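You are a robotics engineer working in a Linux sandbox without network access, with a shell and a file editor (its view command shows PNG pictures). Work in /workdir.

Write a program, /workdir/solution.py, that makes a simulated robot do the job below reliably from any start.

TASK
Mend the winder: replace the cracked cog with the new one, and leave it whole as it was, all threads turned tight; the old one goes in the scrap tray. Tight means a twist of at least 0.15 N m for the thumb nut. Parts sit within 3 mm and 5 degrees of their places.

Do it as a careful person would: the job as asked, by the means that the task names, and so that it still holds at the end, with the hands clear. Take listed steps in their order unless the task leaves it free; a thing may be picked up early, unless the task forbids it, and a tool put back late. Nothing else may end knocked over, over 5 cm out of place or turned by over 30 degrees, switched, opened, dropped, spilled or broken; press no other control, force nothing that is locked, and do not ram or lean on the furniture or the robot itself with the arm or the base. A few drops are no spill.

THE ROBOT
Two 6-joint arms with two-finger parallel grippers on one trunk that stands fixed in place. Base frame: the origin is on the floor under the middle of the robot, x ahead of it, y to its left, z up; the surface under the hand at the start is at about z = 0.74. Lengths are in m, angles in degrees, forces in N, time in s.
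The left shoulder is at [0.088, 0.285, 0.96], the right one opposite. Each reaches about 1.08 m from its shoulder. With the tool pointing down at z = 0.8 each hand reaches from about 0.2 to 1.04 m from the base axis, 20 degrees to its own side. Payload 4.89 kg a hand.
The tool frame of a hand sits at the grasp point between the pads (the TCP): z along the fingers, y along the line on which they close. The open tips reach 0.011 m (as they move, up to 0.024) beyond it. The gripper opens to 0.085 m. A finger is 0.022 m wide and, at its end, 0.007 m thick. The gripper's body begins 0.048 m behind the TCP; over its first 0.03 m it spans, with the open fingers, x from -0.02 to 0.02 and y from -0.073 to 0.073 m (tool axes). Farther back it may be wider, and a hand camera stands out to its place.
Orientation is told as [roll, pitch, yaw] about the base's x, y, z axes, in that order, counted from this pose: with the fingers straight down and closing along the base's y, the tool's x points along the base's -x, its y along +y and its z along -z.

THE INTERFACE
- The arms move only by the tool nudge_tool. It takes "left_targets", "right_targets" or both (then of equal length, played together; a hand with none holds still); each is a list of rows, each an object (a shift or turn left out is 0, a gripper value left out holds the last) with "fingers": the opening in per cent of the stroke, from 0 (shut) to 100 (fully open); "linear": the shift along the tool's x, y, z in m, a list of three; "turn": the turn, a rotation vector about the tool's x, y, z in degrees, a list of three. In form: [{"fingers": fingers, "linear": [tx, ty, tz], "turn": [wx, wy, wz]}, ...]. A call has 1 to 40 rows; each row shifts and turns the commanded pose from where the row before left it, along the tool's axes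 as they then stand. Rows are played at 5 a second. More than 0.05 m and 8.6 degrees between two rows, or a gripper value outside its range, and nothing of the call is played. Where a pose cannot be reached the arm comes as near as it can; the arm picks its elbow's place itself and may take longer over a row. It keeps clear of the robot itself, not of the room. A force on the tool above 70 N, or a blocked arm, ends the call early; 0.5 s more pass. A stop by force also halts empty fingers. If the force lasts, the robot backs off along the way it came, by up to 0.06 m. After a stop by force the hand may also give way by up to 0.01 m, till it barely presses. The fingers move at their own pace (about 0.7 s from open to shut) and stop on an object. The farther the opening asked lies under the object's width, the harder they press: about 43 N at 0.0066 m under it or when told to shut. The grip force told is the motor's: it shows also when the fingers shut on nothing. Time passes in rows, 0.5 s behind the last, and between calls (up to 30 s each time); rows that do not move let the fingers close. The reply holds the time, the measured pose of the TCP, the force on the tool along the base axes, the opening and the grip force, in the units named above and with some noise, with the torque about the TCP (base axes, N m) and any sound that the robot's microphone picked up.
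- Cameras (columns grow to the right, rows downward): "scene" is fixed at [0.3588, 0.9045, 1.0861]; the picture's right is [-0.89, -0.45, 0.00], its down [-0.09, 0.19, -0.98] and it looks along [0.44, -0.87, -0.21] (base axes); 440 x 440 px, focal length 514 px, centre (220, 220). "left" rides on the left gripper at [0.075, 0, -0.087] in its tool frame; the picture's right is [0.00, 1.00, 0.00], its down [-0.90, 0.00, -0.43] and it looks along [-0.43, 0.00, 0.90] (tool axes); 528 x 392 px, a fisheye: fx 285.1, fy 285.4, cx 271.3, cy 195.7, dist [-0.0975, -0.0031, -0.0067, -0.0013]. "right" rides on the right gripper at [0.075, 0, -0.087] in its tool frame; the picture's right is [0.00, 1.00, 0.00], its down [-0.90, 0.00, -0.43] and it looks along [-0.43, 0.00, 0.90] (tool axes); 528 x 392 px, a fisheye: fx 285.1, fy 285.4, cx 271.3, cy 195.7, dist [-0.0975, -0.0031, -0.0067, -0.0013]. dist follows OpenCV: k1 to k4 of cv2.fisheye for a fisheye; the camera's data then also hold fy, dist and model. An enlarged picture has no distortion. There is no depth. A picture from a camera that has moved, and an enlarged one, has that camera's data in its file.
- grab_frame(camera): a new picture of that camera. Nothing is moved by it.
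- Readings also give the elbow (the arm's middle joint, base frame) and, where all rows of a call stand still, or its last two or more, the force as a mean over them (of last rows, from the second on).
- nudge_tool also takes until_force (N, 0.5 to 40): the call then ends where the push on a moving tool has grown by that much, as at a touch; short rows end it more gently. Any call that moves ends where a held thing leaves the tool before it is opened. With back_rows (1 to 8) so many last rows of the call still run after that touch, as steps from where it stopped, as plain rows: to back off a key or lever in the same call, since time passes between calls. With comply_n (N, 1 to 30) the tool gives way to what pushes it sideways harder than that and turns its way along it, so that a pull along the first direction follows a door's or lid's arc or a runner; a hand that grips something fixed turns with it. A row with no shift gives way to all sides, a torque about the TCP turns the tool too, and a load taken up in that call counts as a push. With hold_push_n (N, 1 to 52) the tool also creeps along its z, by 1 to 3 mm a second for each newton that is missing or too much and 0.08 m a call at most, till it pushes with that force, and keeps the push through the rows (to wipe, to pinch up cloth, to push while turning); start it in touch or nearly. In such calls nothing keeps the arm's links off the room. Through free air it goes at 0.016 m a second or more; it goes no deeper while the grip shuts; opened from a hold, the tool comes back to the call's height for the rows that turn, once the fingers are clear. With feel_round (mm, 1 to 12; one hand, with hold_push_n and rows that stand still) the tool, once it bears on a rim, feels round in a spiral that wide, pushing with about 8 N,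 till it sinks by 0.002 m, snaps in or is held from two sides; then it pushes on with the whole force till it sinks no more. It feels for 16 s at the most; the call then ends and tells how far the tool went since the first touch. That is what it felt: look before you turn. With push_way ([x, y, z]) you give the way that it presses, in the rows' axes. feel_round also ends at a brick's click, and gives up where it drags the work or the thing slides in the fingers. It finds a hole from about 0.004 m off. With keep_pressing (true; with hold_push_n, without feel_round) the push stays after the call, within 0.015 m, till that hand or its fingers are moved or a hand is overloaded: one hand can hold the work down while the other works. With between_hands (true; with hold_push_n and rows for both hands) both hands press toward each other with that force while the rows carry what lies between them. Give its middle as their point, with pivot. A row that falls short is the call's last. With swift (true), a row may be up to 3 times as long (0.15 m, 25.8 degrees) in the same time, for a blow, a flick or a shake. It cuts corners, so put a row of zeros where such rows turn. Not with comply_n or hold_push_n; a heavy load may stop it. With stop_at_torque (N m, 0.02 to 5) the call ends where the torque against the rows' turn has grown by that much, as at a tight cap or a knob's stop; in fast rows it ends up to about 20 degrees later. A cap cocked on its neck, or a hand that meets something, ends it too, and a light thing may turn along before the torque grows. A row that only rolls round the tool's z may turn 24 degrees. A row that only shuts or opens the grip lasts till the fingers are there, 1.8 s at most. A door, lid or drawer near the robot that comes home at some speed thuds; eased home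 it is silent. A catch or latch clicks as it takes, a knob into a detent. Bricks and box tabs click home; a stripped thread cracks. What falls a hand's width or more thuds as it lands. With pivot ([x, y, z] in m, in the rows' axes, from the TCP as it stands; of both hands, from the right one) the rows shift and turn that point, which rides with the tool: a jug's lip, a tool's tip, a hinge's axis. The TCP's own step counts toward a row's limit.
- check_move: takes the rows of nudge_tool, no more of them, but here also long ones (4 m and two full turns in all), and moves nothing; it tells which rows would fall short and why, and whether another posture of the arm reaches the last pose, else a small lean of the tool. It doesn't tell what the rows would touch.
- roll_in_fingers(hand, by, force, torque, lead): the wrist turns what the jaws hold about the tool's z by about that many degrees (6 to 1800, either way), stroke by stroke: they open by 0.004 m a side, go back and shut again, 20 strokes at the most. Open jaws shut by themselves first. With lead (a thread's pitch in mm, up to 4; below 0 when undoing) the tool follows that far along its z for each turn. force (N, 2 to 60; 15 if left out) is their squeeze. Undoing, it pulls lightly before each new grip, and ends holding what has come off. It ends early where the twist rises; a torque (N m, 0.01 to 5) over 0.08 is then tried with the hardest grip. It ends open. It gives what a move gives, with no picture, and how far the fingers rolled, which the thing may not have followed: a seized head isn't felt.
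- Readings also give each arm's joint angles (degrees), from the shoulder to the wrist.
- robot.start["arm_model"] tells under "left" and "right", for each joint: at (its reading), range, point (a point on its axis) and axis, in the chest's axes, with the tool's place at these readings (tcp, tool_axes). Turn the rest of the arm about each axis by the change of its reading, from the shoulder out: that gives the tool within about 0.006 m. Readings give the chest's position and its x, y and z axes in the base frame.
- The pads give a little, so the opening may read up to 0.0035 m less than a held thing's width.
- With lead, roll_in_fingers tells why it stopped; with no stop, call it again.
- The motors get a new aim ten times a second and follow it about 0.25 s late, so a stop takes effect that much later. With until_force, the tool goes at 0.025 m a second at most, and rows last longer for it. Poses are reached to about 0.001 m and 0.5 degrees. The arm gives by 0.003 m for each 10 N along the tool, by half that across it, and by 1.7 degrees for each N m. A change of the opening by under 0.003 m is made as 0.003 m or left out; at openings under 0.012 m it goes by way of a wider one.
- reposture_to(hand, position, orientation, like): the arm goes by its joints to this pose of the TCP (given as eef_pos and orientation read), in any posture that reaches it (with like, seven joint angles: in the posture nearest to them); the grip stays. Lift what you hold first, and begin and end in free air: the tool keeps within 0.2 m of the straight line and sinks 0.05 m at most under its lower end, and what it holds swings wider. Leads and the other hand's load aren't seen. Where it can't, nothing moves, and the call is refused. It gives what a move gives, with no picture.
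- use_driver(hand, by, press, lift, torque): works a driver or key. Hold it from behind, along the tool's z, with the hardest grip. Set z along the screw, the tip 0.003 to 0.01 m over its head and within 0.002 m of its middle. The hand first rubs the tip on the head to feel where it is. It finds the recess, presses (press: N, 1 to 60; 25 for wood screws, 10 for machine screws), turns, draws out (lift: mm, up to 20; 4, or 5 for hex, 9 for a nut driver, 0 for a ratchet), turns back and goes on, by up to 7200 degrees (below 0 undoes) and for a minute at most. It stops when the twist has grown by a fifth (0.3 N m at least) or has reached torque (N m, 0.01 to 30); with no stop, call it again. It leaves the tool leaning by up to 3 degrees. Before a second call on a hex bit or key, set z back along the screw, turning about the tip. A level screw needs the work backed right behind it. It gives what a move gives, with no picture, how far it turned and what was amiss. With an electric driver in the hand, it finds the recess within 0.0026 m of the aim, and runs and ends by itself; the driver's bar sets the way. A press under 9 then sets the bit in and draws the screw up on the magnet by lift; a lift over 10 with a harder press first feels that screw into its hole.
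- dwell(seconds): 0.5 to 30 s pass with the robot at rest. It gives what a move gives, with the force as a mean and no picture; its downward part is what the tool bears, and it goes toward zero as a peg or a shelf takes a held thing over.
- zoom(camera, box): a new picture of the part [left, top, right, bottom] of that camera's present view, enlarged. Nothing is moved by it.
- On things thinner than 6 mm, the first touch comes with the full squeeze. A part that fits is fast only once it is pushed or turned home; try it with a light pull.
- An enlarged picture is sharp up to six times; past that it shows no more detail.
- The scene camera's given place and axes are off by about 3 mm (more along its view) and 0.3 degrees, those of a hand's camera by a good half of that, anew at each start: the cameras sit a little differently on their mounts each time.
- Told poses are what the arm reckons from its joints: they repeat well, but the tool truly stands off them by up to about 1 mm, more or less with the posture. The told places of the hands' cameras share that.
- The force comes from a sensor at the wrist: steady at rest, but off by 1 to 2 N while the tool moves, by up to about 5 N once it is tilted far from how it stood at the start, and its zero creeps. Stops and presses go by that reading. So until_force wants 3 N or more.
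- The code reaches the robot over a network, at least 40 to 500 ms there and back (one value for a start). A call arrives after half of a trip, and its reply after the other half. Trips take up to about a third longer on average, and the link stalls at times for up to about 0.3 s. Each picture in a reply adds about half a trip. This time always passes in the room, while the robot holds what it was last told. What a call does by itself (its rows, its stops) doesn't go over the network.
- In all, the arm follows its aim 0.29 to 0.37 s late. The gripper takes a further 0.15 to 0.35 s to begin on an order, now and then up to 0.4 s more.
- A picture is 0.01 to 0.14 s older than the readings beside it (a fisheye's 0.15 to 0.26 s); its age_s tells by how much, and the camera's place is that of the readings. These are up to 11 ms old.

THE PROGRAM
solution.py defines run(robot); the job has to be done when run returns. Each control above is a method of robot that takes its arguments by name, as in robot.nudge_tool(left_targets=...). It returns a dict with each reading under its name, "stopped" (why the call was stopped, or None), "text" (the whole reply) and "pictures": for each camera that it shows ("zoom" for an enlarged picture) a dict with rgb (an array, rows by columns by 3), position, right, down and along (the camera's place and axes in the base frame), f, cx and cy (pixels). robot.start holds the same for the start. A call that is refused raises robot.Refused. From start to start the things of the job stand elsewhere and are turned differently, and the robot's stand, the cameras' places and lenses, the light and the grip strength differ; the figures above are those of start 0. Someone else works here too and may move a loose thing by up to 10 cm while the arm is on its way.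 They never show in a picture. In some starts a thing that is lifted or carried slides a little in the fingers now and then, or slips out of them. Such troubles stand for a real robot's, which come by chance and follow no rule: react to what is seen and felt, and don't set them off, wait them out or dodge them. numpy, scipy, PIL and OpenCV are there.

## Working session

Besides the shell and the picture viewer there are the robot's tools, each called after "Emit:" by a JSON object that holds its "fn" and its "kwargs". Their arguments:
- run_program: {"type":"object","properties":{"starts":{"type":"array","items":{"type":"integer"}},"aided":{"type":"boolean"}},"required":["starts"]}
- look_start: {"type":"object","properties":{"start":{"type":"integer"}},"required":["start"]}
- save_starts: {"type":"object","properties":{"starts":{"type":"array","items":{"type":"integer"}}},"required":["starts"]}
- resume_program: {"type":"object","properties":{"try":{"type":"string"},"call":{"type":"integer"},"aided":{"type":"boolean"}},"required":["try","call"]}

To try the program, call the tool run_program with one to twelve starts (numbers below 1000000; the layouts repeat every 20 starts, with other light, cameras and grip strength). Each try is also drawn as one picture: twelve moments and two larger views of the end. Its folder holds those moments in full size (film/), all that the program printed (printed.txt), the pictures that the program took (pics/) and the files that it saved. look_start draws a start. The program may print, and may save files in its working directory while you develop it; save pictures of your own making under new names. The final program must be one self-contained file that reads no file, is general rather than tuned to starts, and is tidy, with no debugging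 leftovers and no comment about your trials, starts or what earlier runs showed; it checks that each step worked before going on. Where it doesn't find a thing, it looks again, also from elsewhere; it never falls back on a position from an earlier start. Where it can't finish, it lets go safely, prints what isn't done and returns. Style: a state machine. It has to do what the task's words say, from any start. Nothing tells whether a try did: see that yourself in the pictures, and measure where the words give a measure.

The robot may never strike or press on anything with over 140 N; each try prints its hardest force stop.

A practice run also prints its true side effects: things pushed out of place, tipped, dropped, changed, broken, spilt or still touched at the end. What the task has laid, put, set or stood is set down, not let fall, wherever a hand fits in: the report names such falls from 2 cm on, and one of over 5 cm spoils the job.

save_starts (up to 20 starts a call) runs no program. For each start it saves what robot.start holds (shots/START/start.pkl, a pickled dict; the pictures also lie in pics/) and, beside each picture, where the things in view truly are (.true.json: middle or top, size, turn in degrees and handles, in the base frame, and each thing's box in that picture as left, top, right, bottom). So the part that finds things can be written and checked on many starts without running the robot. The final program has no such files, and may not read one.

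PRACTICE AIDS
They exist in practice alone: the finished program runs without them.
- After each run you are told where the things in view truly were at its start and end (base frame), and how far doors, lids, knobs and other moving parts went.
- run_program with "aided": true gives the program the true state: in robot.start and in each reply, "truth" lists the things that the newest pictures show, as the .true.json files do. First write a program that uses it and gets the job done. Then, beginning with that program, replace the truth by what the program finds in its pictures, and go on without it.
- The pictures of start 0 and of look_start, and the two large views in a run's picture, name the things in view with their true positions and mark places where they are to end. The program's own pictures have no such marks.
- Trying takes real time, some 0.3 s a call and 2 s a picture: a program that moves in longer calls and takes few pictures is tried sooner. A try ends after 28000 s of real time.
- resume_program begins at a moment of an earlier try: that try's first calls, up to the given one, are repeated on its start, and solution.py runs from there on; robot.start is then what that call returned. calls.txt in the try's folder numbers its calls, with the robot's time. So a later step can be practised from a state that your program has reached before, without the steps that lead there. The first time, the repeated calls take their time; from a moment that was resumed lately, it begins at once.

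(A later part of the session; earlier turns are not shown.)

View /workdir/runs/032_start54/film.png

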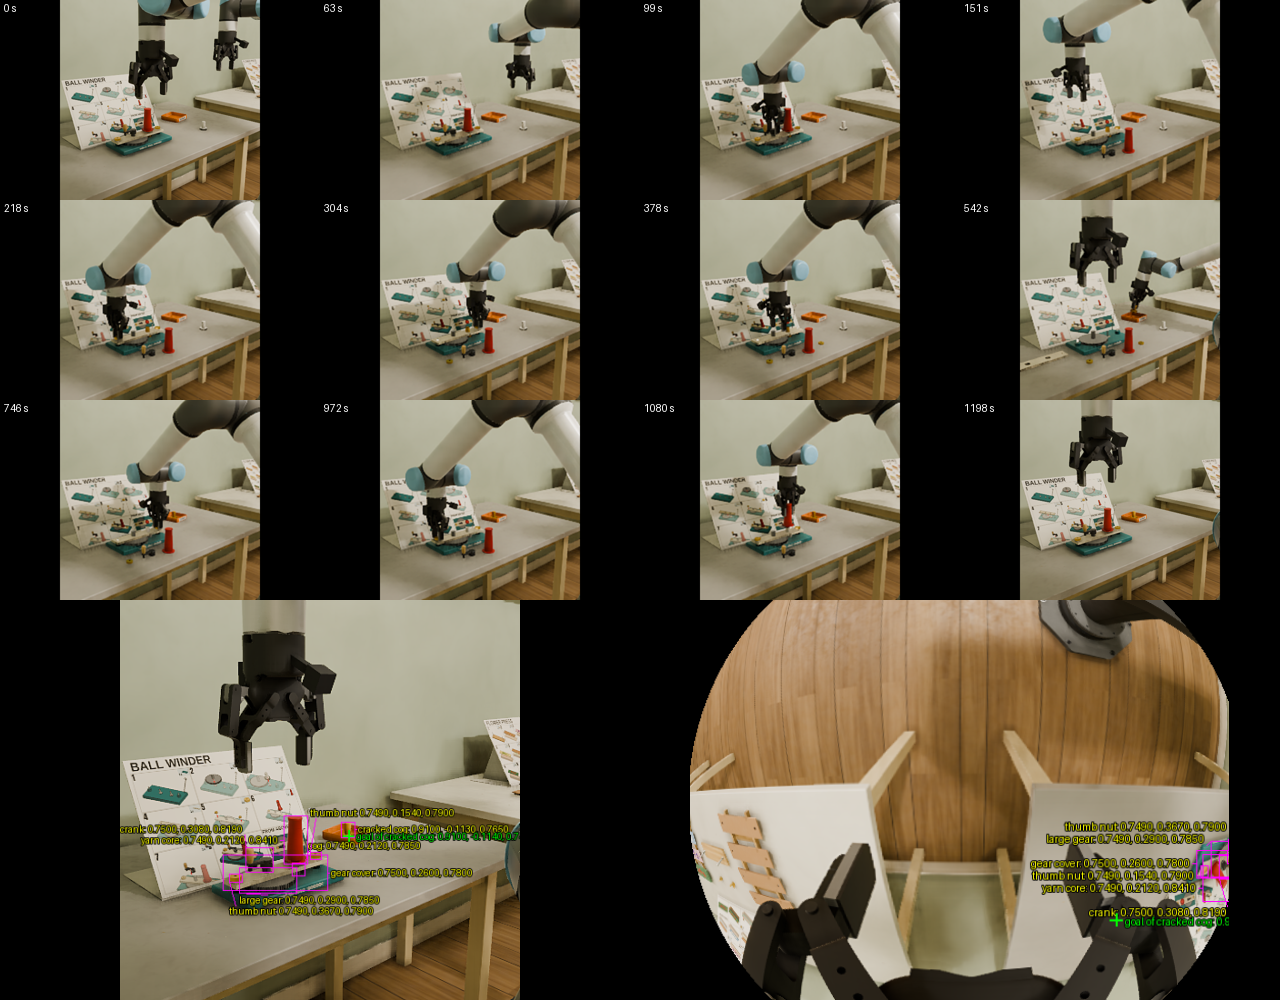

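```bash
cd /workdir && cp -r dev/src dev/src_v7 && python3 dev/build.py final && cp solution.py dev/final_v7.py && awk 'length>120' solution.py | wc -l && python3 -m pyflakes solution.py 2>&1 | head; cat dev/src/a_geometry.py
```

```text
1893 lines
0
python3.13: No module named pyflakes
"""Mend the ball winder: take it apart, swap the cracked cog and build it up again.

Parts are found by colour and then measured by fitting their shapes to the edges in the
hand cameras' pictures.  Poses are 4 x 4 matrices in the base frame; shapes are given in mm.
"""
from contextlib import suppress
from dataclasses import dataclass
from functools import cache
from itertools import product

import cv2
import numpy as np
from scipy.spatial.transform import Rotation

MM = 0.001
TABLE_Z = 0.74
UP = np.array([0.0, 0.0, 1.0])


class Trouble(Exception):
    """A step cannot be finished."""


class Dropped(Trouble):
    """The hand has lost what it held."""


# ---------------------------------------------------------------- poses

def pose(position=(0, 0, 0), turn=(0, 0, 0)):
    """The pose with this position and this rotation vector (degrees)."""
    T = np.eye(4)
    T[:3, :3] = Rotation.from_rotvec(turn, degrees=True).as_matrix()
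    T[:3, 3] = position
    return T


def upright(position, yaw=0.0):
    return pose(position, (0, 0, yaw))


def hand_down(position, yaw=0.0):
    """The tool with its fingers straight down; at yaw 0 its camera is on the robot's side."""
    return upright(position, yaw) @ pose(turn=(0, 180, 0))


def inverse(T):
    return np.linalg.inv(T)


def apply(T, points):
    return np.asarray(points) @ T[:3, :3].T + T[:3, 3]


def shifted(T, shift):
    return pose(shift) @ T


def turned(T, turn, centre):
    """T turned by a rotation vector (degrees, base axes) about a point."""
    return pose(centre, turn) @ pose(-np.asarray(centre)) @ T


def turn_between(A, B):
    """The rotation vector (degrees, base axes) that takes the axes of A to those of B."""
    return Rotation.from_matrix(B[:3, :3] @ A[:3, :3].T).as_rotvec(degrees=True)


def blend(A, B, share):
    return pose(A[:3, 3] + share * (B[:3, 3] - A[:3, 3]), share * turn_between(A, B)) @ pose(-A[:3, 3]) @ A


def yaw_of(T):
    return np.degrees(np.arctan2(-T[0, 1], T[1, 1]))


def tilt_of(T):
    return np.degrees(np.arccos(np.clip(T[2, 2], -1, 1)))


def wrap(angle, period=360.0):
    return (angle + period / 2) % period - period / 2


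def norm(vectors):
    return np.linalg.norm(vectors, axis=-1)


def unit(vectors):
    return vectors / (norm(vectors)[..., None] + 1e-12)


# ---------------------------------------------------------------- shapes

def segments(corners, step=1.2 * MM):
    """Points and directions along a chain of straight lines."""
    rows = []
    for a, b in zip(corners[:-1], corners[1:]):
        n = int(norm(b - a) / step + 1.01)
        points = a + np.outer((np.arange(n) + 0.5) / n, b - a)
        rows.append(np.hstack([points, np.tile(unit(b - a), (n, 1))]))
    return np.vstack(rows)


def circle(radius, z, x=0.0, y=0.0):
    """Points and directions along a level circle."""
    n = int(4.3 * radius + 8.1)
    a = np.arange(n) * 2 * np.pi / n
    c, s, zero = np.cos(a), np.sin(a), np.zeros(n)
    return np.column_stack([(x + radius * c) * MM, (y + radius * s) * MM, zero + z * MM, -s, c, zero])


def teeth(count, root, tip, z):
    """Points and directions along the outline of a cog."""
    a = (np.arange(count + 1)[:, None] + [-0.32, -0.16, 0.16, 0.32]).ravel()[:-3] * 2 * np.pi / count
    r = np.resize([root, tip, tip, root], len(a))
    return segments(np.column_stack([r * np.cos(a), r * np.sin(a), np.full(len(a), z)]) * MM, 2 * MM)


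class Cone:
    """An upright frustum.  `shows` names its crisp edges: bottom, top, sides."""

    def __init__(self, r0, r1, z0, z1, x=0.0, y=0.0, shows="bts", colour=None):
        self.rims = [circle(r, z, x, y) for key, r, z in (("b", r0, z0), ("t", r1, z1)) if key in shows]
        self.r0, self.r1, self.z0, self.z1 = r0 * MM, r1 * MM, z0 * MM, z1 * MM
        self.at = np.array([x, y]) * MM
        self.slope = (r1 - r0) / (z1 - z0)
        self.shows, self.colour = shows, colour

    def edges(self, eye):
        rows = list(self.rims)
        towards = eye[:2] - self.at
        cosine = (self.r0 + self.slope * (eye[2] - self.z0)) / (norm(towards) + 1e-9)
        if "s" in self.shows and abs(cosine) < 1:
            for a in np.arctan2(towards[1], towards[0]) + np.array([-1, 1]) * np.arccos(cosine):
                out = np.array([np.cos(a), np.sin(a)])
                rows.append(segments(np.array([[*(self.at + self.r0 * out), self.z0],
                                               [*(self.at + self.r1 * out), self.z1]])))
        return rows

    def distance(self, p):
        radius = self.r0 + self.slope * (np.clip(p[..., 2], self.z0, self.z1) - self.z0)
        radial = norm(p[..., :2] - self.at) - radius
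        axial = np.maximum(self.z0 - p[..., 2], p[..., 2] - self.z1)
        return np.hypot(np.maximum(radial, 0), np.maximum(axial, 0)) + np.minimum(np.maximum(radial, axial), 0)

    def hides(self, p, ray, skin):
        dz = np.where(abs(ray[:, 2]) < 1e-9, 1e-9, ray[:, 2])
        ta, tb = (self.z0 + skin - p[:, 2]) / dz, (self.z1 - skin - p[:, 2]) / dz
        near, far = np.maximum(np.minimum(ta, tb), 0), np.minimum(np.maximum(ta, tb), 1)
        o, d = p[:, :2] - self.at, ray[:, :2]
        r, dr = self.r0 - skin + self.slope * (p[:, 2] - self.z0), self.slope * dz
        a, b, c = (d * d).sum(1) - dr * dr, (o * d).sum(1) - r * dr, (o * o).sum(1) - r * r
        t = np.array([near, far, np.clip(-b / np.maximum(a, 1e-12), near, far)])
        return (near < far) & ((a * t * t + 2 * b * t + c).min(0) < 0)

    def surface(self, step):
        rows = []
        profile = np.array([[0, 0, self.z0], [self.r0, 0, self.z0], [self.r1, 0, self.z1], [0, 0, self.z1]])
        for r, _, z in np.vstack([profile, segments(profile, step)[:, :3]]):
            a = np.linspace(0, 2 * np.pi, int(2 * np.pi * r / step) + 3)[1:]
            rows.append(np.column_stack([self.at[0] + r * np.cos(a), self.at[1] + r * np.sin(a), 0 * a + z]))
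        return np.vstack(rows)


class Box:
    """A block.  `shows` names its crisp edges: bottom, top, sides."""

    def __init__(self, x, y, z, shows="bts", colour=None):
        self.low, self.high = np.sort([x, y, z]).T * MM
        ring = np.array([[x[i], y[j], 0] for i, j in ((0, 0), (1, 0), (1, 1), (0, 1), (0, 0))]) * MM
        bottom, top = ring + z[0] * MM * UP, ring + z[1] * MM * UP
        chains = {"b": [bottom], "t": [top], "s": [np.array(pair) for pair in zip(bottom[:4], top)]}
        self.lines = [segments(chain) for key in shows for chain in chains[key]]
        self.colour = colour

    def edges(self, eye):
        return self.lines

    def distance(self, p):
        d = np.maximum(self.low - p, p - self.high)
        return norm(np.maximum(d, 0)) + np.minimum(d.max(-1), 0)

    def hides(self, p, ray, skin):
        ray = np.where(abs(ray) < 1e-9, 1e-9, ray)
        ta, tb = (self.low + skin - p) / ray, (self.high - skin - p) / ray
        return np.maximum(np.minimum(ta, tb).max(1), 0) < np.minimum(np.maximum(ta, tb).min(1), 1)

    def surface(self, step):
        axes = [np.linspace(a, b, int((b - a) / step) + 2) for a, b in zip(self.low, self.high)]
        grid = np.stack(np.meshgrid(*axes), -1).reshape(-1, 3)
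        return grid[self.distance(grid) > -1e-6]


class Shape:
    """Solids and further edge lines that make up one rigid thing.

    The lines `under` show only from below.  `period` is the turn about z after which the
    thing looks the same (0 if it is round).
    """

    def __init__(self, solids, lines=(), under=(), colour="", step=5 * MM, period=360):
        self.solids, self.lines, self.under, self.step, self.period = solids, list(lines), list(under), step, period
        self.skins = [solid.surface(step) for solid in solids]
        pieces = self.skins + [line[::3, :3] for line in self.lines + self.under]
        names = [solid.colour or colour for solid in solids] + [""] * (len(pieces) - len(solids))
        points, colours = np.vstack(pieces), np.repeat(names, [len(piece) for piece in pieces])
        outside = self.distance(points) > -0.2 * MM
        self.points, self.colours = points[outside], colours[outside]
        self.low, self.high = points.min(0), points.max(0)
        self.middle = (self.low + self.high) / 2
        self.radius = norm(points - self.middle).max()

    def edges(self, eye):
        rows = self.lines + [row for solid in self.solids for row in solid.edges(eye)]
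        return np.vstack([np.zeros((0, 6))] + rows + (self.under if eye[2] < 0 else []))

    def distance(self, points):
        return np.min([solid.distance(points) for solid in self.solids], axis=0)

    def normals(self, points):
        return unit(np.stack([self.distance(points + d) - self.distance(points - d) for d in np.eye(3) * MM / 2], -1))

    def hides(self, points, eye):
        """Which points the shape hides from the eye."""
        rays = eye - points
        share = np.clip(((self.middle - points) * rays).sum(1) / (rays * rays).sum(1), 0, 1)
        near = norm(points + share[:, None] * rays - self.middle) < self.radius
        if near.any():
            near[near] = np.any([solid.hides(points[near], rays[near], 0.1 * MM) for solid in self.solids], axis=0)
        return near


class Body:
    """A shape at a pose."""

    def __init__(self, name, shape, T=np.eye(4)):
        self.name, self.shape, self.T = name, shape, T

    @property
    def position(self):
        return self.T[:3, 3]

    @property
    def middle(self):
        return apply(self.T, self.shape.middle)

    @property
    def points(self):
        return apply(self.T, self.shape.points)

    def distance(self, points):
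        return self.shape.distance(apply(inverse(self.T), points))

    def hides(self, points, eye):
        back = inverse(self.T)
        return self.shape.hides(apply(back, points), apply(back, eye))


def carry(bodies, T):
    """Move the bodies as one so that the first comes to T."""
    motion = T @ inverse(bodies[0].T)
    for body in bodies:
        body.T = motion @ body.T


class Terrain:
    """A map of the greatest height near each place on the table."""

    CELL, CORNER, SIZE = 3 * MM, np.array([0.15, -0.8]), (420, 600)

    def __init__(self, bodies, margin):
        heights = np.full(self.SIZE, TABLE_Z, np.float32)
        for body in bodies:
            points = body.points
            np.maximum.at(heights, self.cells(points), points[:, 2])
        heights = cv2.morphologyEx(heights, cv2.MORPH_CLOSE, np.ones((5, 5)))
        width = 2 * round(margin / self.CELL) + 1
        self.heights = cv2.dilate(heights, cv2.getStructuringElement(cv2.MORPH_ELLIPSE, (width, width)))

    @classmethod
    def cells(cls, points):
        index = np.clip(np.round((points[..., :2] - cls.CORNER) / cls.CELL), 0, np.array(cls.SIZE) - 1).astype(int)
        return index[..., 0], index[..., 1]

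    def depth(self, points):
        """How far the lowest of these points lies under the terrain."""
        return (self.heights[self.cells(points)] - points[..., 2]).max(-1)
```

```bash
cd /workdir && cat dev/src/c_vision.py dev/src/d_search.py
```

```text
# ---------------------------------------------------------------- pictures

HUES = {"teal": (172, 36, 0.22), "red": (6, 14, 0.42), "orange": (27, 10, 0.5), "yellow": (46, 12, 0.2),
        "tan": (36, 10, 0.18)}  # middle and half width of the hue, least saturation
ALIKE = {"yellow": ["tan"], "tan": ["yellow", "orange", "cream"], "white": ["cream"], "cream": ["white"]}


class View:
    """One picture with its camera and the gripper that shows in it."""

    def __init__(self, picture, mount=np.eye(4), gripper=None):
        self.rgb = np.ascontiguousarray(picture["rgb"])
        self.told = np.eye(4)
        self.told[:3] = np.array([picture[key] for key in ("right", "down", "along", "position")]).T
        self.told[:3, :3] = Rotation.from_matrix(self.told[:3, :3]).as_matrix()
        self.T = self.told @ mount
        self.focal = np.array([picture["f"], picture.get("fy", picture["f"])])
        self.centre = np.array([picture["cx"], picture["cy"]]) - 0.5
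        self.dist = picture["dist"] if picture.get("model") == "fisheye" else None
        self.gripper = gripper
        self._slopes, self._hsv = {}, None

    @property
    def eye(self):
        return self.T[:3, 3]

    def bend(self, angle):
        return angle * np.polyval([*self.dist[::-1], 1], angle * angle)

    def project(self, points, T=None):
        p = apply(inverse(self.T if T is None else T), points)
        if self.dist is None:
            return self.centre + self.focal * p[..., :2] / np.maximum(p[..., 2:], 1e-6)
        r = norm(p[..., :2]) + 1e-12
        angle = np.minimum(np.arctan2(r, p[..., 2]), 1.3)
        return self.centre + self.focal * p[..., :2] * (self.bend(angle) / r)[..., None]

    def rays(self, pixels):
        p = (np.asarray(pixels, float) - self.centre) / self.focal
        if self.dist is not None:
            angles = np.linspace(0, 1.3, 400)
            r = norm(p) + 1e-12
            p = p * (np.tan(np.interp(r, self.bend(angles), angles)) / r)[..., None]
        return unit(np.concatenate([p, np.ones_like(p[..., :1])], -1) @ self.T[:3, :3].T)

    def on_level(self, pixels, z):
        rays = self.rays(pixels)
        return self.eye + rays * ((z - self.eye[2]) / np.minimum(rays[..., 2], -0.02))[..., None]

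    def sees(self, points, bodies=(), border=3):
        """Which points lie in the picture and are hidden neither by a body nor by the gripper."""
        uv = self.project(points)
        seen = ((uv > border) & (uv < np.array(self.rgb.shape[1::-1]) - 1 - border)).all(-1)
        seen &= unit(points - self.eye) @ self.T[:3, 2] > 0.55
        for body in [*bodies, self.gripper]:
            if body is not None and seen.any():
                seen[seen] = ~body.hides(points[seen], self.eye)
        return seen

    def pixel_size(self, point):
        return norm(point - self.eye) / self.focal[0]

    def slopes(self, blur):
        """Products of the colour gradients (xx, xy, yy) at this blur, in units of the grain."""
        blur = round(max(blur, 1.0) * 2) / 2
        if blur not in self._slopes:
            log = np.log(cv2.GaussianBlur(self.rgb.astype(np.float32), (0, 0), blur) + 25)
            colour = log - 0.4 * log.mean(2, keepdims=True)
            dx, dy = (cv2.Scharr(colour, -1, i, 1 - i) * blur / 32 for i in (1, 0))
            products = np.dstack([(a * b).sum(2) for a, b in ((dx, dx), (dx, dy), (dy, dy))])
            grain = np.quantile(products[::3, ::3, 0] + products[::3, ::3, 2], 0.4)
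            self._slopes[blur] = products / (2.5 * grain + 0.006 ** 2)
        return self._slopes[blur]

    def edge_strength(self, uv, normal, blur):
        """How strong an edge with this normal is at these pixels; about 1 is the faintest that counts."""
        xx, xy, yy = np.moveaxis(sample(self.slopes(blur), uv), -1, 0)
        nx, ny = normal[..., 0], normal[..., 1]
        across = xx * nx * nx + 2 * xy * nx * ny + yy * ny * ny
        return np.sqrt(np.maximum(across - 2 * (xx + yy - across), 0))

    def silhouette(self, bodies):
        """The pixels that these bodies cover."""
        mask = np.zeros(self.rgb.shape[:2], np.uint8)
        for body in bodies:
            for skin in body.shape.skins:
                points = apply(body.T, skin)
                uv = self.project(points[unit(points - self.eye) @ self.T[:3, 2] > 0.3])
                if len(uv) > 2:
                    cv2.fillConvexPoly(mask, cv2.convexHull(np.round(uv).astype(np.int32)), 1)
        return cv2.dilate(mask, np.ones((5, 5))) > 0

    def colours(self):
        """Hue, saturation and brightness relative to the table's colour, and the pixels that are of use."""
        if self._hsv is None:
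            rgb = cv2.GaussianBlur(self.rgb.astype(np.float32), (0, 0), 0.8) + 1
            rays = self.rays(np.dstack(np.meshgrid(np.arange(rgb.shape[1]), np.arange(rgb.shape[0]))))
            usable = (rays @ self.T[:3, 2] > 0.58) & (rays[..., 2] < -0.3) & ~self.silhouette([self.gripper])
            pixels = rgb[usable]
            pixels = pixels[pixels.max(1) > np.quantile(pixels.max(1), 0.25)]
            saturation = 1 - pixels.min(1) / pixels.max(1)
            white = np.median(pixels[saturation < np.quantile(saturation, 0.7)], axis=0)
            self._hsv = *cv2.split(cv2.cvtColor(rgb / white, cv2.COLOR_RGB2HSV)), usable
        return self._hsv

    def lustre(self, pale, scene):
        """How much brighter each pixel is than the lit table round it, or than the gear."""
        table, gear = pale & ~self.silhouette(scene), pale & self.silhouette([b for b in scene if b.shape is GEAR])
        blue = cv2.GaussianBlur(self.rgb[..., 2].astype(np.float32), (0, 0), 1.0) + 1
        sums = cv2.GaussianBlur(np.dstack([blue * table, table])[::4, ::4], (0, 0), 4) + 1e-4
        level = np.where(table[::4, ::4], blue[::4, ::4], sums[..., 0] / sums[..., 1])
        level = cv2.morphologyEx(np.clip(level, 1, 255).astype(np.uint8), cv2.MORPH_CLOSE, np.ones((9, 9)))
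        level = cv2.resize(cv2.medianBlur(level, 19).astype(np.float32), blue.shape[::-1])
        if gear.any():
            level[gear] = np.quantile(blue[gear], 0.6)
        return blue / level

    def likeness(self, colour, scene):
        """For each pixel, from -1 to 1, whether it has this colour; 0 where a known thing could be the cause."""
        if colour == "print":
            return np.maximum(self.likeness("teal", scene), 0)
        hue, saturation, value, usable = self.colours()
        if colour in HUES:
            middle, width, least = HUES[colour]
            like = np.minimum((width - abs(wrap(hue - middle))) / 3, (saturation - least) / 0.08)
            like = np.minimum(like, (value - 0.12) / 0.08)
            if colour == "yellow":
                like = np.where(value > 1.1, np.maximum(like, 0), like)
        elif colour == "black":
            like = np.minimum((0.52 - value) / 0.12, (0.42 - saturation) / 0.1)
        else:
            like = np.minimum((0.3 - saturation) / 0.08, (value - 0.7) / 0.15)
            brighter = np.clip((self.lustre(usable & (like > 0), scene) - 1.1) / 0.06, -1, 1)
            like = np.minimum(like, 0.4 + (0.6 if colour == "white" else 0.3) * brighter)
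            if colour == "white":
                edges_nearby = cv2.dilate(np.sqrt(self.slopes(1.5)[..., ::2].sum(2)), np.ones((15, 15)))
                like = np.minimum(like, edges_nearby / 3 - 1)
        like = np.clip(like, -0.6, 1).astype(np.float32)
        if colour == "yellow":
            like = np.where(self.silhouette([b for b in scene if b.shape is COVER]), like * (saturation > 0.3), like)
        doubles = [body for body in scene if set(body.shape.colours) & {"paper", colour, *ALIKE.get(colour, ())}]
        return np.where(self.silhouette(doubles), np.minimum(like, 0), like) * usable


def sample(image, uv):
    """The image's values at these pixels."""
    flat = uv.reshape(-1, 2).astype(np.float32)
    grid = np.resize(flat, (len(flat) // 1024 + 1, 1024, 2))
    values = cv2.remap(image, grid, None, cv2.INTER_LINEAR)
    return values.reshape(-1, *image.shape[2:])[:len(flat)].reshape(*uv.shape[:-1], *image.shape[2:])


# ---------------------------------------------------------------- fitting shapes to edges

def visible_edges(view, bodies, scene, most=700):
    """Points on the bodies' edges that the view should show, with their normals in the picture."""
    points, along = [], []
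    for body in bodies:
        rows = body.shape.edges(apply(inverse(body.T), view.eye))
        points.append(apply(body.T, rows[:, :3]))
        along.append(rows[:, 3:] @ body.T[:3, :3].T)
    points, along = np.vstack(points), np.vstack(along)
    seen = view.sees(points, [*bodies, *(body for body in scene if body not in bodies)])
    seen &= abs((unit(points - view.eye) * along).sum(1)) < 0.97
    keep = np.flatnonzero(seen)[::int(seen.sum() / most) + 1]
    points, along = points[keep], along[keep]
    tangent = unit(view.project(points + 0.1 * MM * along) - view.project(points))
    return points, tangent[:, ::-1] * [1, -1]


def match_edges(view, points, normals, reach):
    """For each point, the offset (pixels) and the weight of the best edge within reach (pixels)."""
    steps = np.linspace(-1.25, 1.25, 31) * reach
    uv = view.project(points)[:, None] + steps[:, None] * normals[:, None]
    strength = view.edge_strength(uv, normals[:, None], min(reach / 4, 2.5))
    before, here, after = strength[:, :-2], strength[:, 1:-1], strength[:, 2:]
    peaks = (here >= before) & (here > after) & (here > 1)
    merit = peaks * here / (here + 3) * np.exp(-(steps[1:-1] / reach) ** 2)
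    best = (np.arange(len(points)), merit.argmax(1))
    bend = np.minimum(before[best] - 2 * here[best] + after[best], -1e-6)
    offset = steps[1:-1][best[1]] + np.clip((before[best] - after[best]) / (2 * bend), -1, 1) * (steps[1] - steps[0])
    return offset, peaks[best] * here[best] / (here[best] + 3)


def move_bodies(bodies, motion, centre):
    for body in bodies:
        body.T = shifted(turned(body.T, motion[3:], centre), motion[:3] * MM)


def sweep(views, bodies, scene, span, yaws=(0,)):
    """Move the bodies, level and by up to span, to where their edges suit the pictures best."""
    centre = bodies[0].position.copy()
    step = max(span / 14, 0.4 * MM, 0.8 * min(view.pixel_size(centre) for view in views))
    axis = np.arange(-np.ceil(span / step), np.ceil(span / step) + 1) * step
    shifts = np.stack(np.meshgrid(axis, axis, [0]), -1).reshape(-1, 3)
    merit = np.zeros((len(yaws), len(shifts)))
    for view in views:
        points, normals = visible_edges(view, bodies, scene, most=350)
        for i, yaw in enumerate(yaws if len(points) else ()):
            spun = apply(turned(np.eye(4), yaw * UP, centre), points)
            strength = view.edge_strength(view.project(spun + shifts[:, None]), normals,
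                                          0.55 * step / view.pixel_size(centre))
            merit[i] += (strength / (strength + 4)).sum(1)
    i, j = np.unravel_index(merit.argmax(), merit.shape)
    move_bodies(bodies, np.array([*shifts[j] / MM, 0, 0, yaws[i]]), centre)


def fit(views, bodies, scene, freedom, axes=np.eye(3), reaches=(1.6, 1.2, 0.9, 0.7, 0.5, 0.5), mount=None):
    """Move the bodies as one till their edges lie on those in the pictures.

    `freedom` tells how far they may be off, in mm and degrees along and about `axes`.  With
    `mount` (the same for the camera) the views' cameras are corrected as well.  Returns the
    share of the edges that the pictures show.
    """
    spread = np.concatenate([freedom, np.zeros(6) if mount is None else mount]) + 1e-6
    total, share = np.zeros(12), 0.0
    to_base = np.kron(np.eye(2), axes)
    centre = bodies[0].middle
    for reach in reaches:
        normal, gradient = np.diag(spread ** -2.0), -total / spread ** 2
        shown = count = 0
        for view in views:
            points, normals = visible_edges(view, bodies, scene)
            if len(points) < 8:
                continue
            size = view.pixel_size(centre) / MM
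            window = max(reach / size, 1.5 + reach)
            offset, weight = match_edges(view, points, normals, window)
            shown += np.sum((weight > 0) & (abs(offset) < max(0.35 / size, 0.9)))
            count += len(points)
            uv, columns = view.project(points), []
            for k, small in enumerate(0.01 * np.eye(12)):
                if spread[k] < 1e-5:
                    moved = uv
                elif k < 6:
                    motion = to_base @ small[:6]
                    moved = view.project(apply(shifted(turned(np.eye(4), motion[3:], centre), motion[:3] * MM), points))
                else:
                    moved = view.project(points, view.T @ pose(small[6:9] * MM, small[9:]))
                columns.append(((moved - uv) * normals).sum(1) / 0.01)
            slope = np.array(columns).T
            weight = weight / (1 + (2 * offset / window) ** 2) ** 2 / max(0.35 / size, 1.0) ** 2
            normal += slope.T @ (slope * weight[:, None])
            gradient += slope.T @ (offset * weight)
        step = np.linalg.solve(normal, gradient)
        total += step
        move_bodies(bodies, to_base @ step[:6], centre)
        for view in views:
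            view.T = view.T @ pose(step[6:9] * MM, step[9:])
        share = shown / max(count, 30)
    return share


def evidence(views, body, scene):
    """By how many edge points the pictures, each on its own, speak for the body's pose; and the share shown."""
    T, shown, count = body.T, 0, 0
    for view in views:
        points = len(visible_edges(view, [body], scene)[0])
        shown += points * fit([view], [body], scene, [0.7, 0.7, 0, 0, 0, 0], reaches=(1.2, 0.8, 0.5))
        count += points
        body.T = T
    return shown - 0.3 * count, shown / max(count, 30)


def fit_mount(pairs, bodies):
    """Fit the bodies and the camera's mount together to pairs of pictures taken from several sides."""
    rows, places, start = [], [], bodies[0].T
    for pair in pairs:
        carry(bodies, start)
        sweep(pair, bodies, bodies, 9 * MM, (-0.7, 0, 0.7))
        fit(pair, bodies, bodies, [3, 3, 2, 0, 0, 1], reaches=(2, 1.5, 1.2, 1, 0.8))
        rows.append(np.hstack([np.eye(3)[:, :2], -pair[0].T[:3, :3]]))
        places.append(bodies[0].position - TABLE_Z * UP)
    x, y, *offset = np.linalg.lstsq(np.vstack(rows), np.concatenate(places), rcond=None)[0]
    carry(bodies, upright((x, y, TABLE_Z), yaw_of(bodies[0].T)))
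    views = [view for pair in pairs for view in pair]
    for view in views:
        view.T = view.T @ pose(offset)
    return fit(views, bodies, bodies, [3, 3, 0, 0, 0, 1], reaches=(2, 1.6, 1.3, 1, 0.8, 0.6, 0.5, 0.5),
               mount=[2, 2, 3, 0.3, 0.3, 0.3])


# ---------------------------------------------------------------- searching by colour

class Template:
    """Colour swatches and outline of some bodies, by which to rate many poses of them at once."""

    def __init__(self, bodies, views, scene, table):
        self.shape, self.views, self.table = bodies[0].shape, views, table
        self.random = np.random.default_rng(0)
        rows, names = [], []
        for body in bodies:
            shape, T = body.shape, inverse(bodies[0].T) @ body.T
            keep = (shape.colours != "") & (shape.colours != "paper")
            for other in bodies:
                if other is not body:
                    keep &= ~other.hides(body.points, bodies[0].middle + UP)
            rows.append(np.hstack([apply(T, shape.points[keep]), shape.normals(shape.points[keep]) @ T[:3, :3].T]))
            names += list(shape.colours[keep])
        keep = self.random.permutation(len(names))[:260]
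        self.swatches, self.names = np.vstack(rows)[keep], np.array(names)[keep]
        self.sizes = {name: np.sqrt(sum(np.sum(body.shape.colours == name) * body.shape.step ** 2 / 7
                                        for body in bodies))
                      for name in sorted(set(names)) if names.count(name) > len(names) / 6}
        others = [body for body in scene if body not in bodies]
        self.maps = [{name: view.likeness(name, others) for name in set(names)} for view in views]
        rim = self.random.normal(self.random.choice(self.shape.points, 400), self.shape.radius / 3)
        outward = self.shape.normals(rim)
        self.rim = np.hstack([rim - self.shape.distance(rim)[:, None] * outward, outward])
        self.rim_names = self.shape.colours[[norm(self.shape.points - point).argmin() for point in self.rim[:, :3]]]

    def rate(self, poses, blur=1.5 * MM):
        """About 1 for a pose that suits the pictures, 0 for one out of sight and less for a wrong one.

        The bodies' colours should show within their outline and not beyond it, with an edge in between.
        """
        turn, shift = poses[:, :3, :3].transpose(0, 2, 1), poses[:, None, :3, 3]
        points, merit = self.swatches[:, :3] @ turn + shift, 0
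        for view, maps in zip(self.views, self.maps):
            eyes = ((view.eye - shift) @ poses[:, :3, :3])[:, 0]
            facing, grazing = (eyes @ rows[:, 3:].T - (rows[:, :3] * rows[:, 3:]).sum(1)
                               for rows in (self.swatches, self.rim))
            outline = np.argpartition(abs(grazing), 70)[:, :70]
            rim, outward = self.rim[outline, :3] @ turn + shift, self.rim[outline, 3:] @ turn
            within, edge, beyond = (view.project(p) for p in (points, rim, rim + (2 * blur + MM) * outward))
            strength = view.edge_strength(edge, unit(beyond - edge), blur / view.pixel_size(poses[0, :3, 3]))
            merit += (strength / (strength + 4) * sample(view.colours()[3].astype(np.uint8), edge)).mean(1)
            for name, likeness in maps.items():
                merit += 0.7 * np.average((self.names == name) * sample(likeness, within), 1, np.maximum(facing, 1e-9))
                merit -= 0.7 * ((self.rim_names[outline] == name) * np.maximum(sample(likeness, beyond), 0)).mean(1)
        return merit / len(self.views)

    def patches(self, colour):
        """Eye and ray to each of those patches of a colour whose size suits best."""
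        found = []
        for view, maps in zip(self.views, self.maps):
            mask = cv2.morphologyEx((maps[colour] > 0.3).astype(np.uint8), cv2.MORPH_OPEN, np.ones((3, 3)))
            mask = cv2.morphologyEx(mask, cv2.MORPH_CLOSE, np.ones((5, 5)))
            _, _, stats, centres = cv2.connectedComponentsWithStats(mask)
            for area, centre in zip(stats[1:, cv2.CC_STAT_AREA], centres[1:]):
                place = view.on_level(centre, TABLE_Z + 0.02)
                misfit = abs(np.log(np.sqrt(area) * view.pixel_size(place) / self.sizes[colour]))
                if misfit < 1.3 and self.table[Terrain.cells(place)]:
                    found.append((misfit, view.eye, view.rays(centre)))
        return [entry[1:] for entry in sorted(found, key=lambda entry: entry[0])[:4 + 2 * len(self.views)]]

    def seeds(self, turns, floors):
        """Poses with these rotations and at these heights that put the body on the patches."""
        poses, origins = [], floors - (turns[:, 2] @ self.shape.points.T).min(1)
        for colour in self.sizes:
            mine = self.swatches[self.names == colour, :3]
            for eye, ray in self.patches(colour):
                marks = self.random.choice(mine, len(turns))
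                marks[::2] = mine.mean(0)
                marks = np.einsum("nij,nj->ni", turns, marks)
                some = np.tile(np.eye(4), (len(turns), 1, 1))
                some[:, :3, :3] = turns
                some[:, :3, 3] = eye + np.outer((origins + marks[:, 2] - eye[2]) / ray[2], ray) - marks
                poses += list(some)
        return np.reshape(poses, (-1, 4, 4))

    def distinct(self, poses, merits, most, crowd):
        """The best of the poses that differ from each other, no more than `crowd` of them in one place."""
        shape, keep = self.shape, []
        marks = shape.middle + shape.radius / 2 * np.array([[0, 0, 1], [0, 0, -1], [0, shape.period > 90, 0]])
        places = marks @ poses[:, :3, :3].transpose(0, 2, 1) + poses[:, None, :3, 3]
        for i in np.argsort(-merits):
            gaps = norm(places[keep] - places[i]).max(1)
            if (gaps > min(shape.radius / 3, 0.012)).all() and np.sum(gaps < 2 * shape.radius) < crowd:
                keep.append(i)
                if len(keep) == most:
                    break
        return poses[keep]

    def climb(self, poses, wander, most, crowd):
        """Improve the poses by ever smaller random steps (mm, degrees); returns the best distinct ones."""
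        if not len(poses):
            return []
        middle = self.shape.middle
        merits = np.concatenate([self.rate(poses[i:i + 1000], 4 * MM) for i in range(0, len(poses), 1000)])
        poses = self.distinct(poses, merits, 3 * most, 3 * crowd)
        for scale in np.geomspace(1, 0.12, 14):
            steps = self.random.normal(size=(len(poses) * 40, 6)) * wander * scale
            steps[::40] = 0
            tried = np.repeat(poses, 40, axis=0)
            centres = tried[:, :3, :3] @ middle + tried[:, :3, 3] + steps[:, :3] * MM
            tried[:, :3, :3] = Rotation.from_rotvec(steps[:, 3:], degrees=True).as_matrix() @ tried[:, :3, :3]
            tried[:, :3, 3] = centres - tried[:, :3, :3] @ middle
            lowest = (tried[:, 2, :3] @ self.swatches[:, :3].T).min(1)
            tried[:, 2, 3] = np.maximum(tried[:, 2, 3], TABLE_Z - lowest)
            merits = self.rate(tried, (1 + 3 * scale) * MM).reshape(-1, 40)
            poses = tried[np.arange(len(poses)) * 40 + merits.argmax(1)]
        poses = self.distinct(poses, merits.max(1), most, crowd)
        return list(poses[self.rate(poses) > 0.08])

    def standing(self):
        """Poses at which the pictures may show the bodies standing on the table, the likeliest first."""
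        turns = Rotation.from_rotvec(np.outer(np.linspace(0, 2 * np.pi, 300), UP)).as_matrix()
        reach = self.shape.radius / MM / 6
        return self.climb(self.seeds(turns, TABLE_Z), [reach, reach, 0, 0, 0, 8], 4, 2)

    def leaning(self):
        """The same for the leaflet on its stand."""
        turns = np.array([(upright((0, 0, 0), yaw) @ LEAFLET_LEAN)[:3, :3] for yaw in np.linspace(-30, 30, 600)])
        return self.climb(self.seeds(turns, TABLE_Z + 3 * MM), [12, 12, 0, 0, 0, 4], 3, 3)

    def fallen(self, rests, near=None):
        """The same for a part that has fallen, on the table or the winder, roughly into one of these rotations."""
        random, count, shape = self.random, 700, self.shape
        leans = Rotation.from_rotvec(random.normal(size=(count, 3)) * random.choice([0, 0.15, 0.5, 1.5], (count, 1)))
        yaws = Rotation.from_rotvec(np.outer(random.uniform(0, 2 * np.pi, count), UP))
        turns = (yaws * leans * rests[random.integers(len(rests), size=count)]).as_matrix()
        seeds = self.seeds(turns, TABLE_Z + random.choice([0, 0, 0, 22, 22, 34, 45, 60], count) * MM)
        if near is not None:
            seeds = seeds[norm(seeds[:, :3, :3] @ shape.middle + seeds[:, :3, 3] - near) < shape.radius + 0.02]
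        wander = 3 * [min(shape.radius / MM / 4, 10)] + 3 * [min(0.7 / shape.radius, 25)]
        return self.climb(seeds, wander, 6, 1 if near is None else 6)
```

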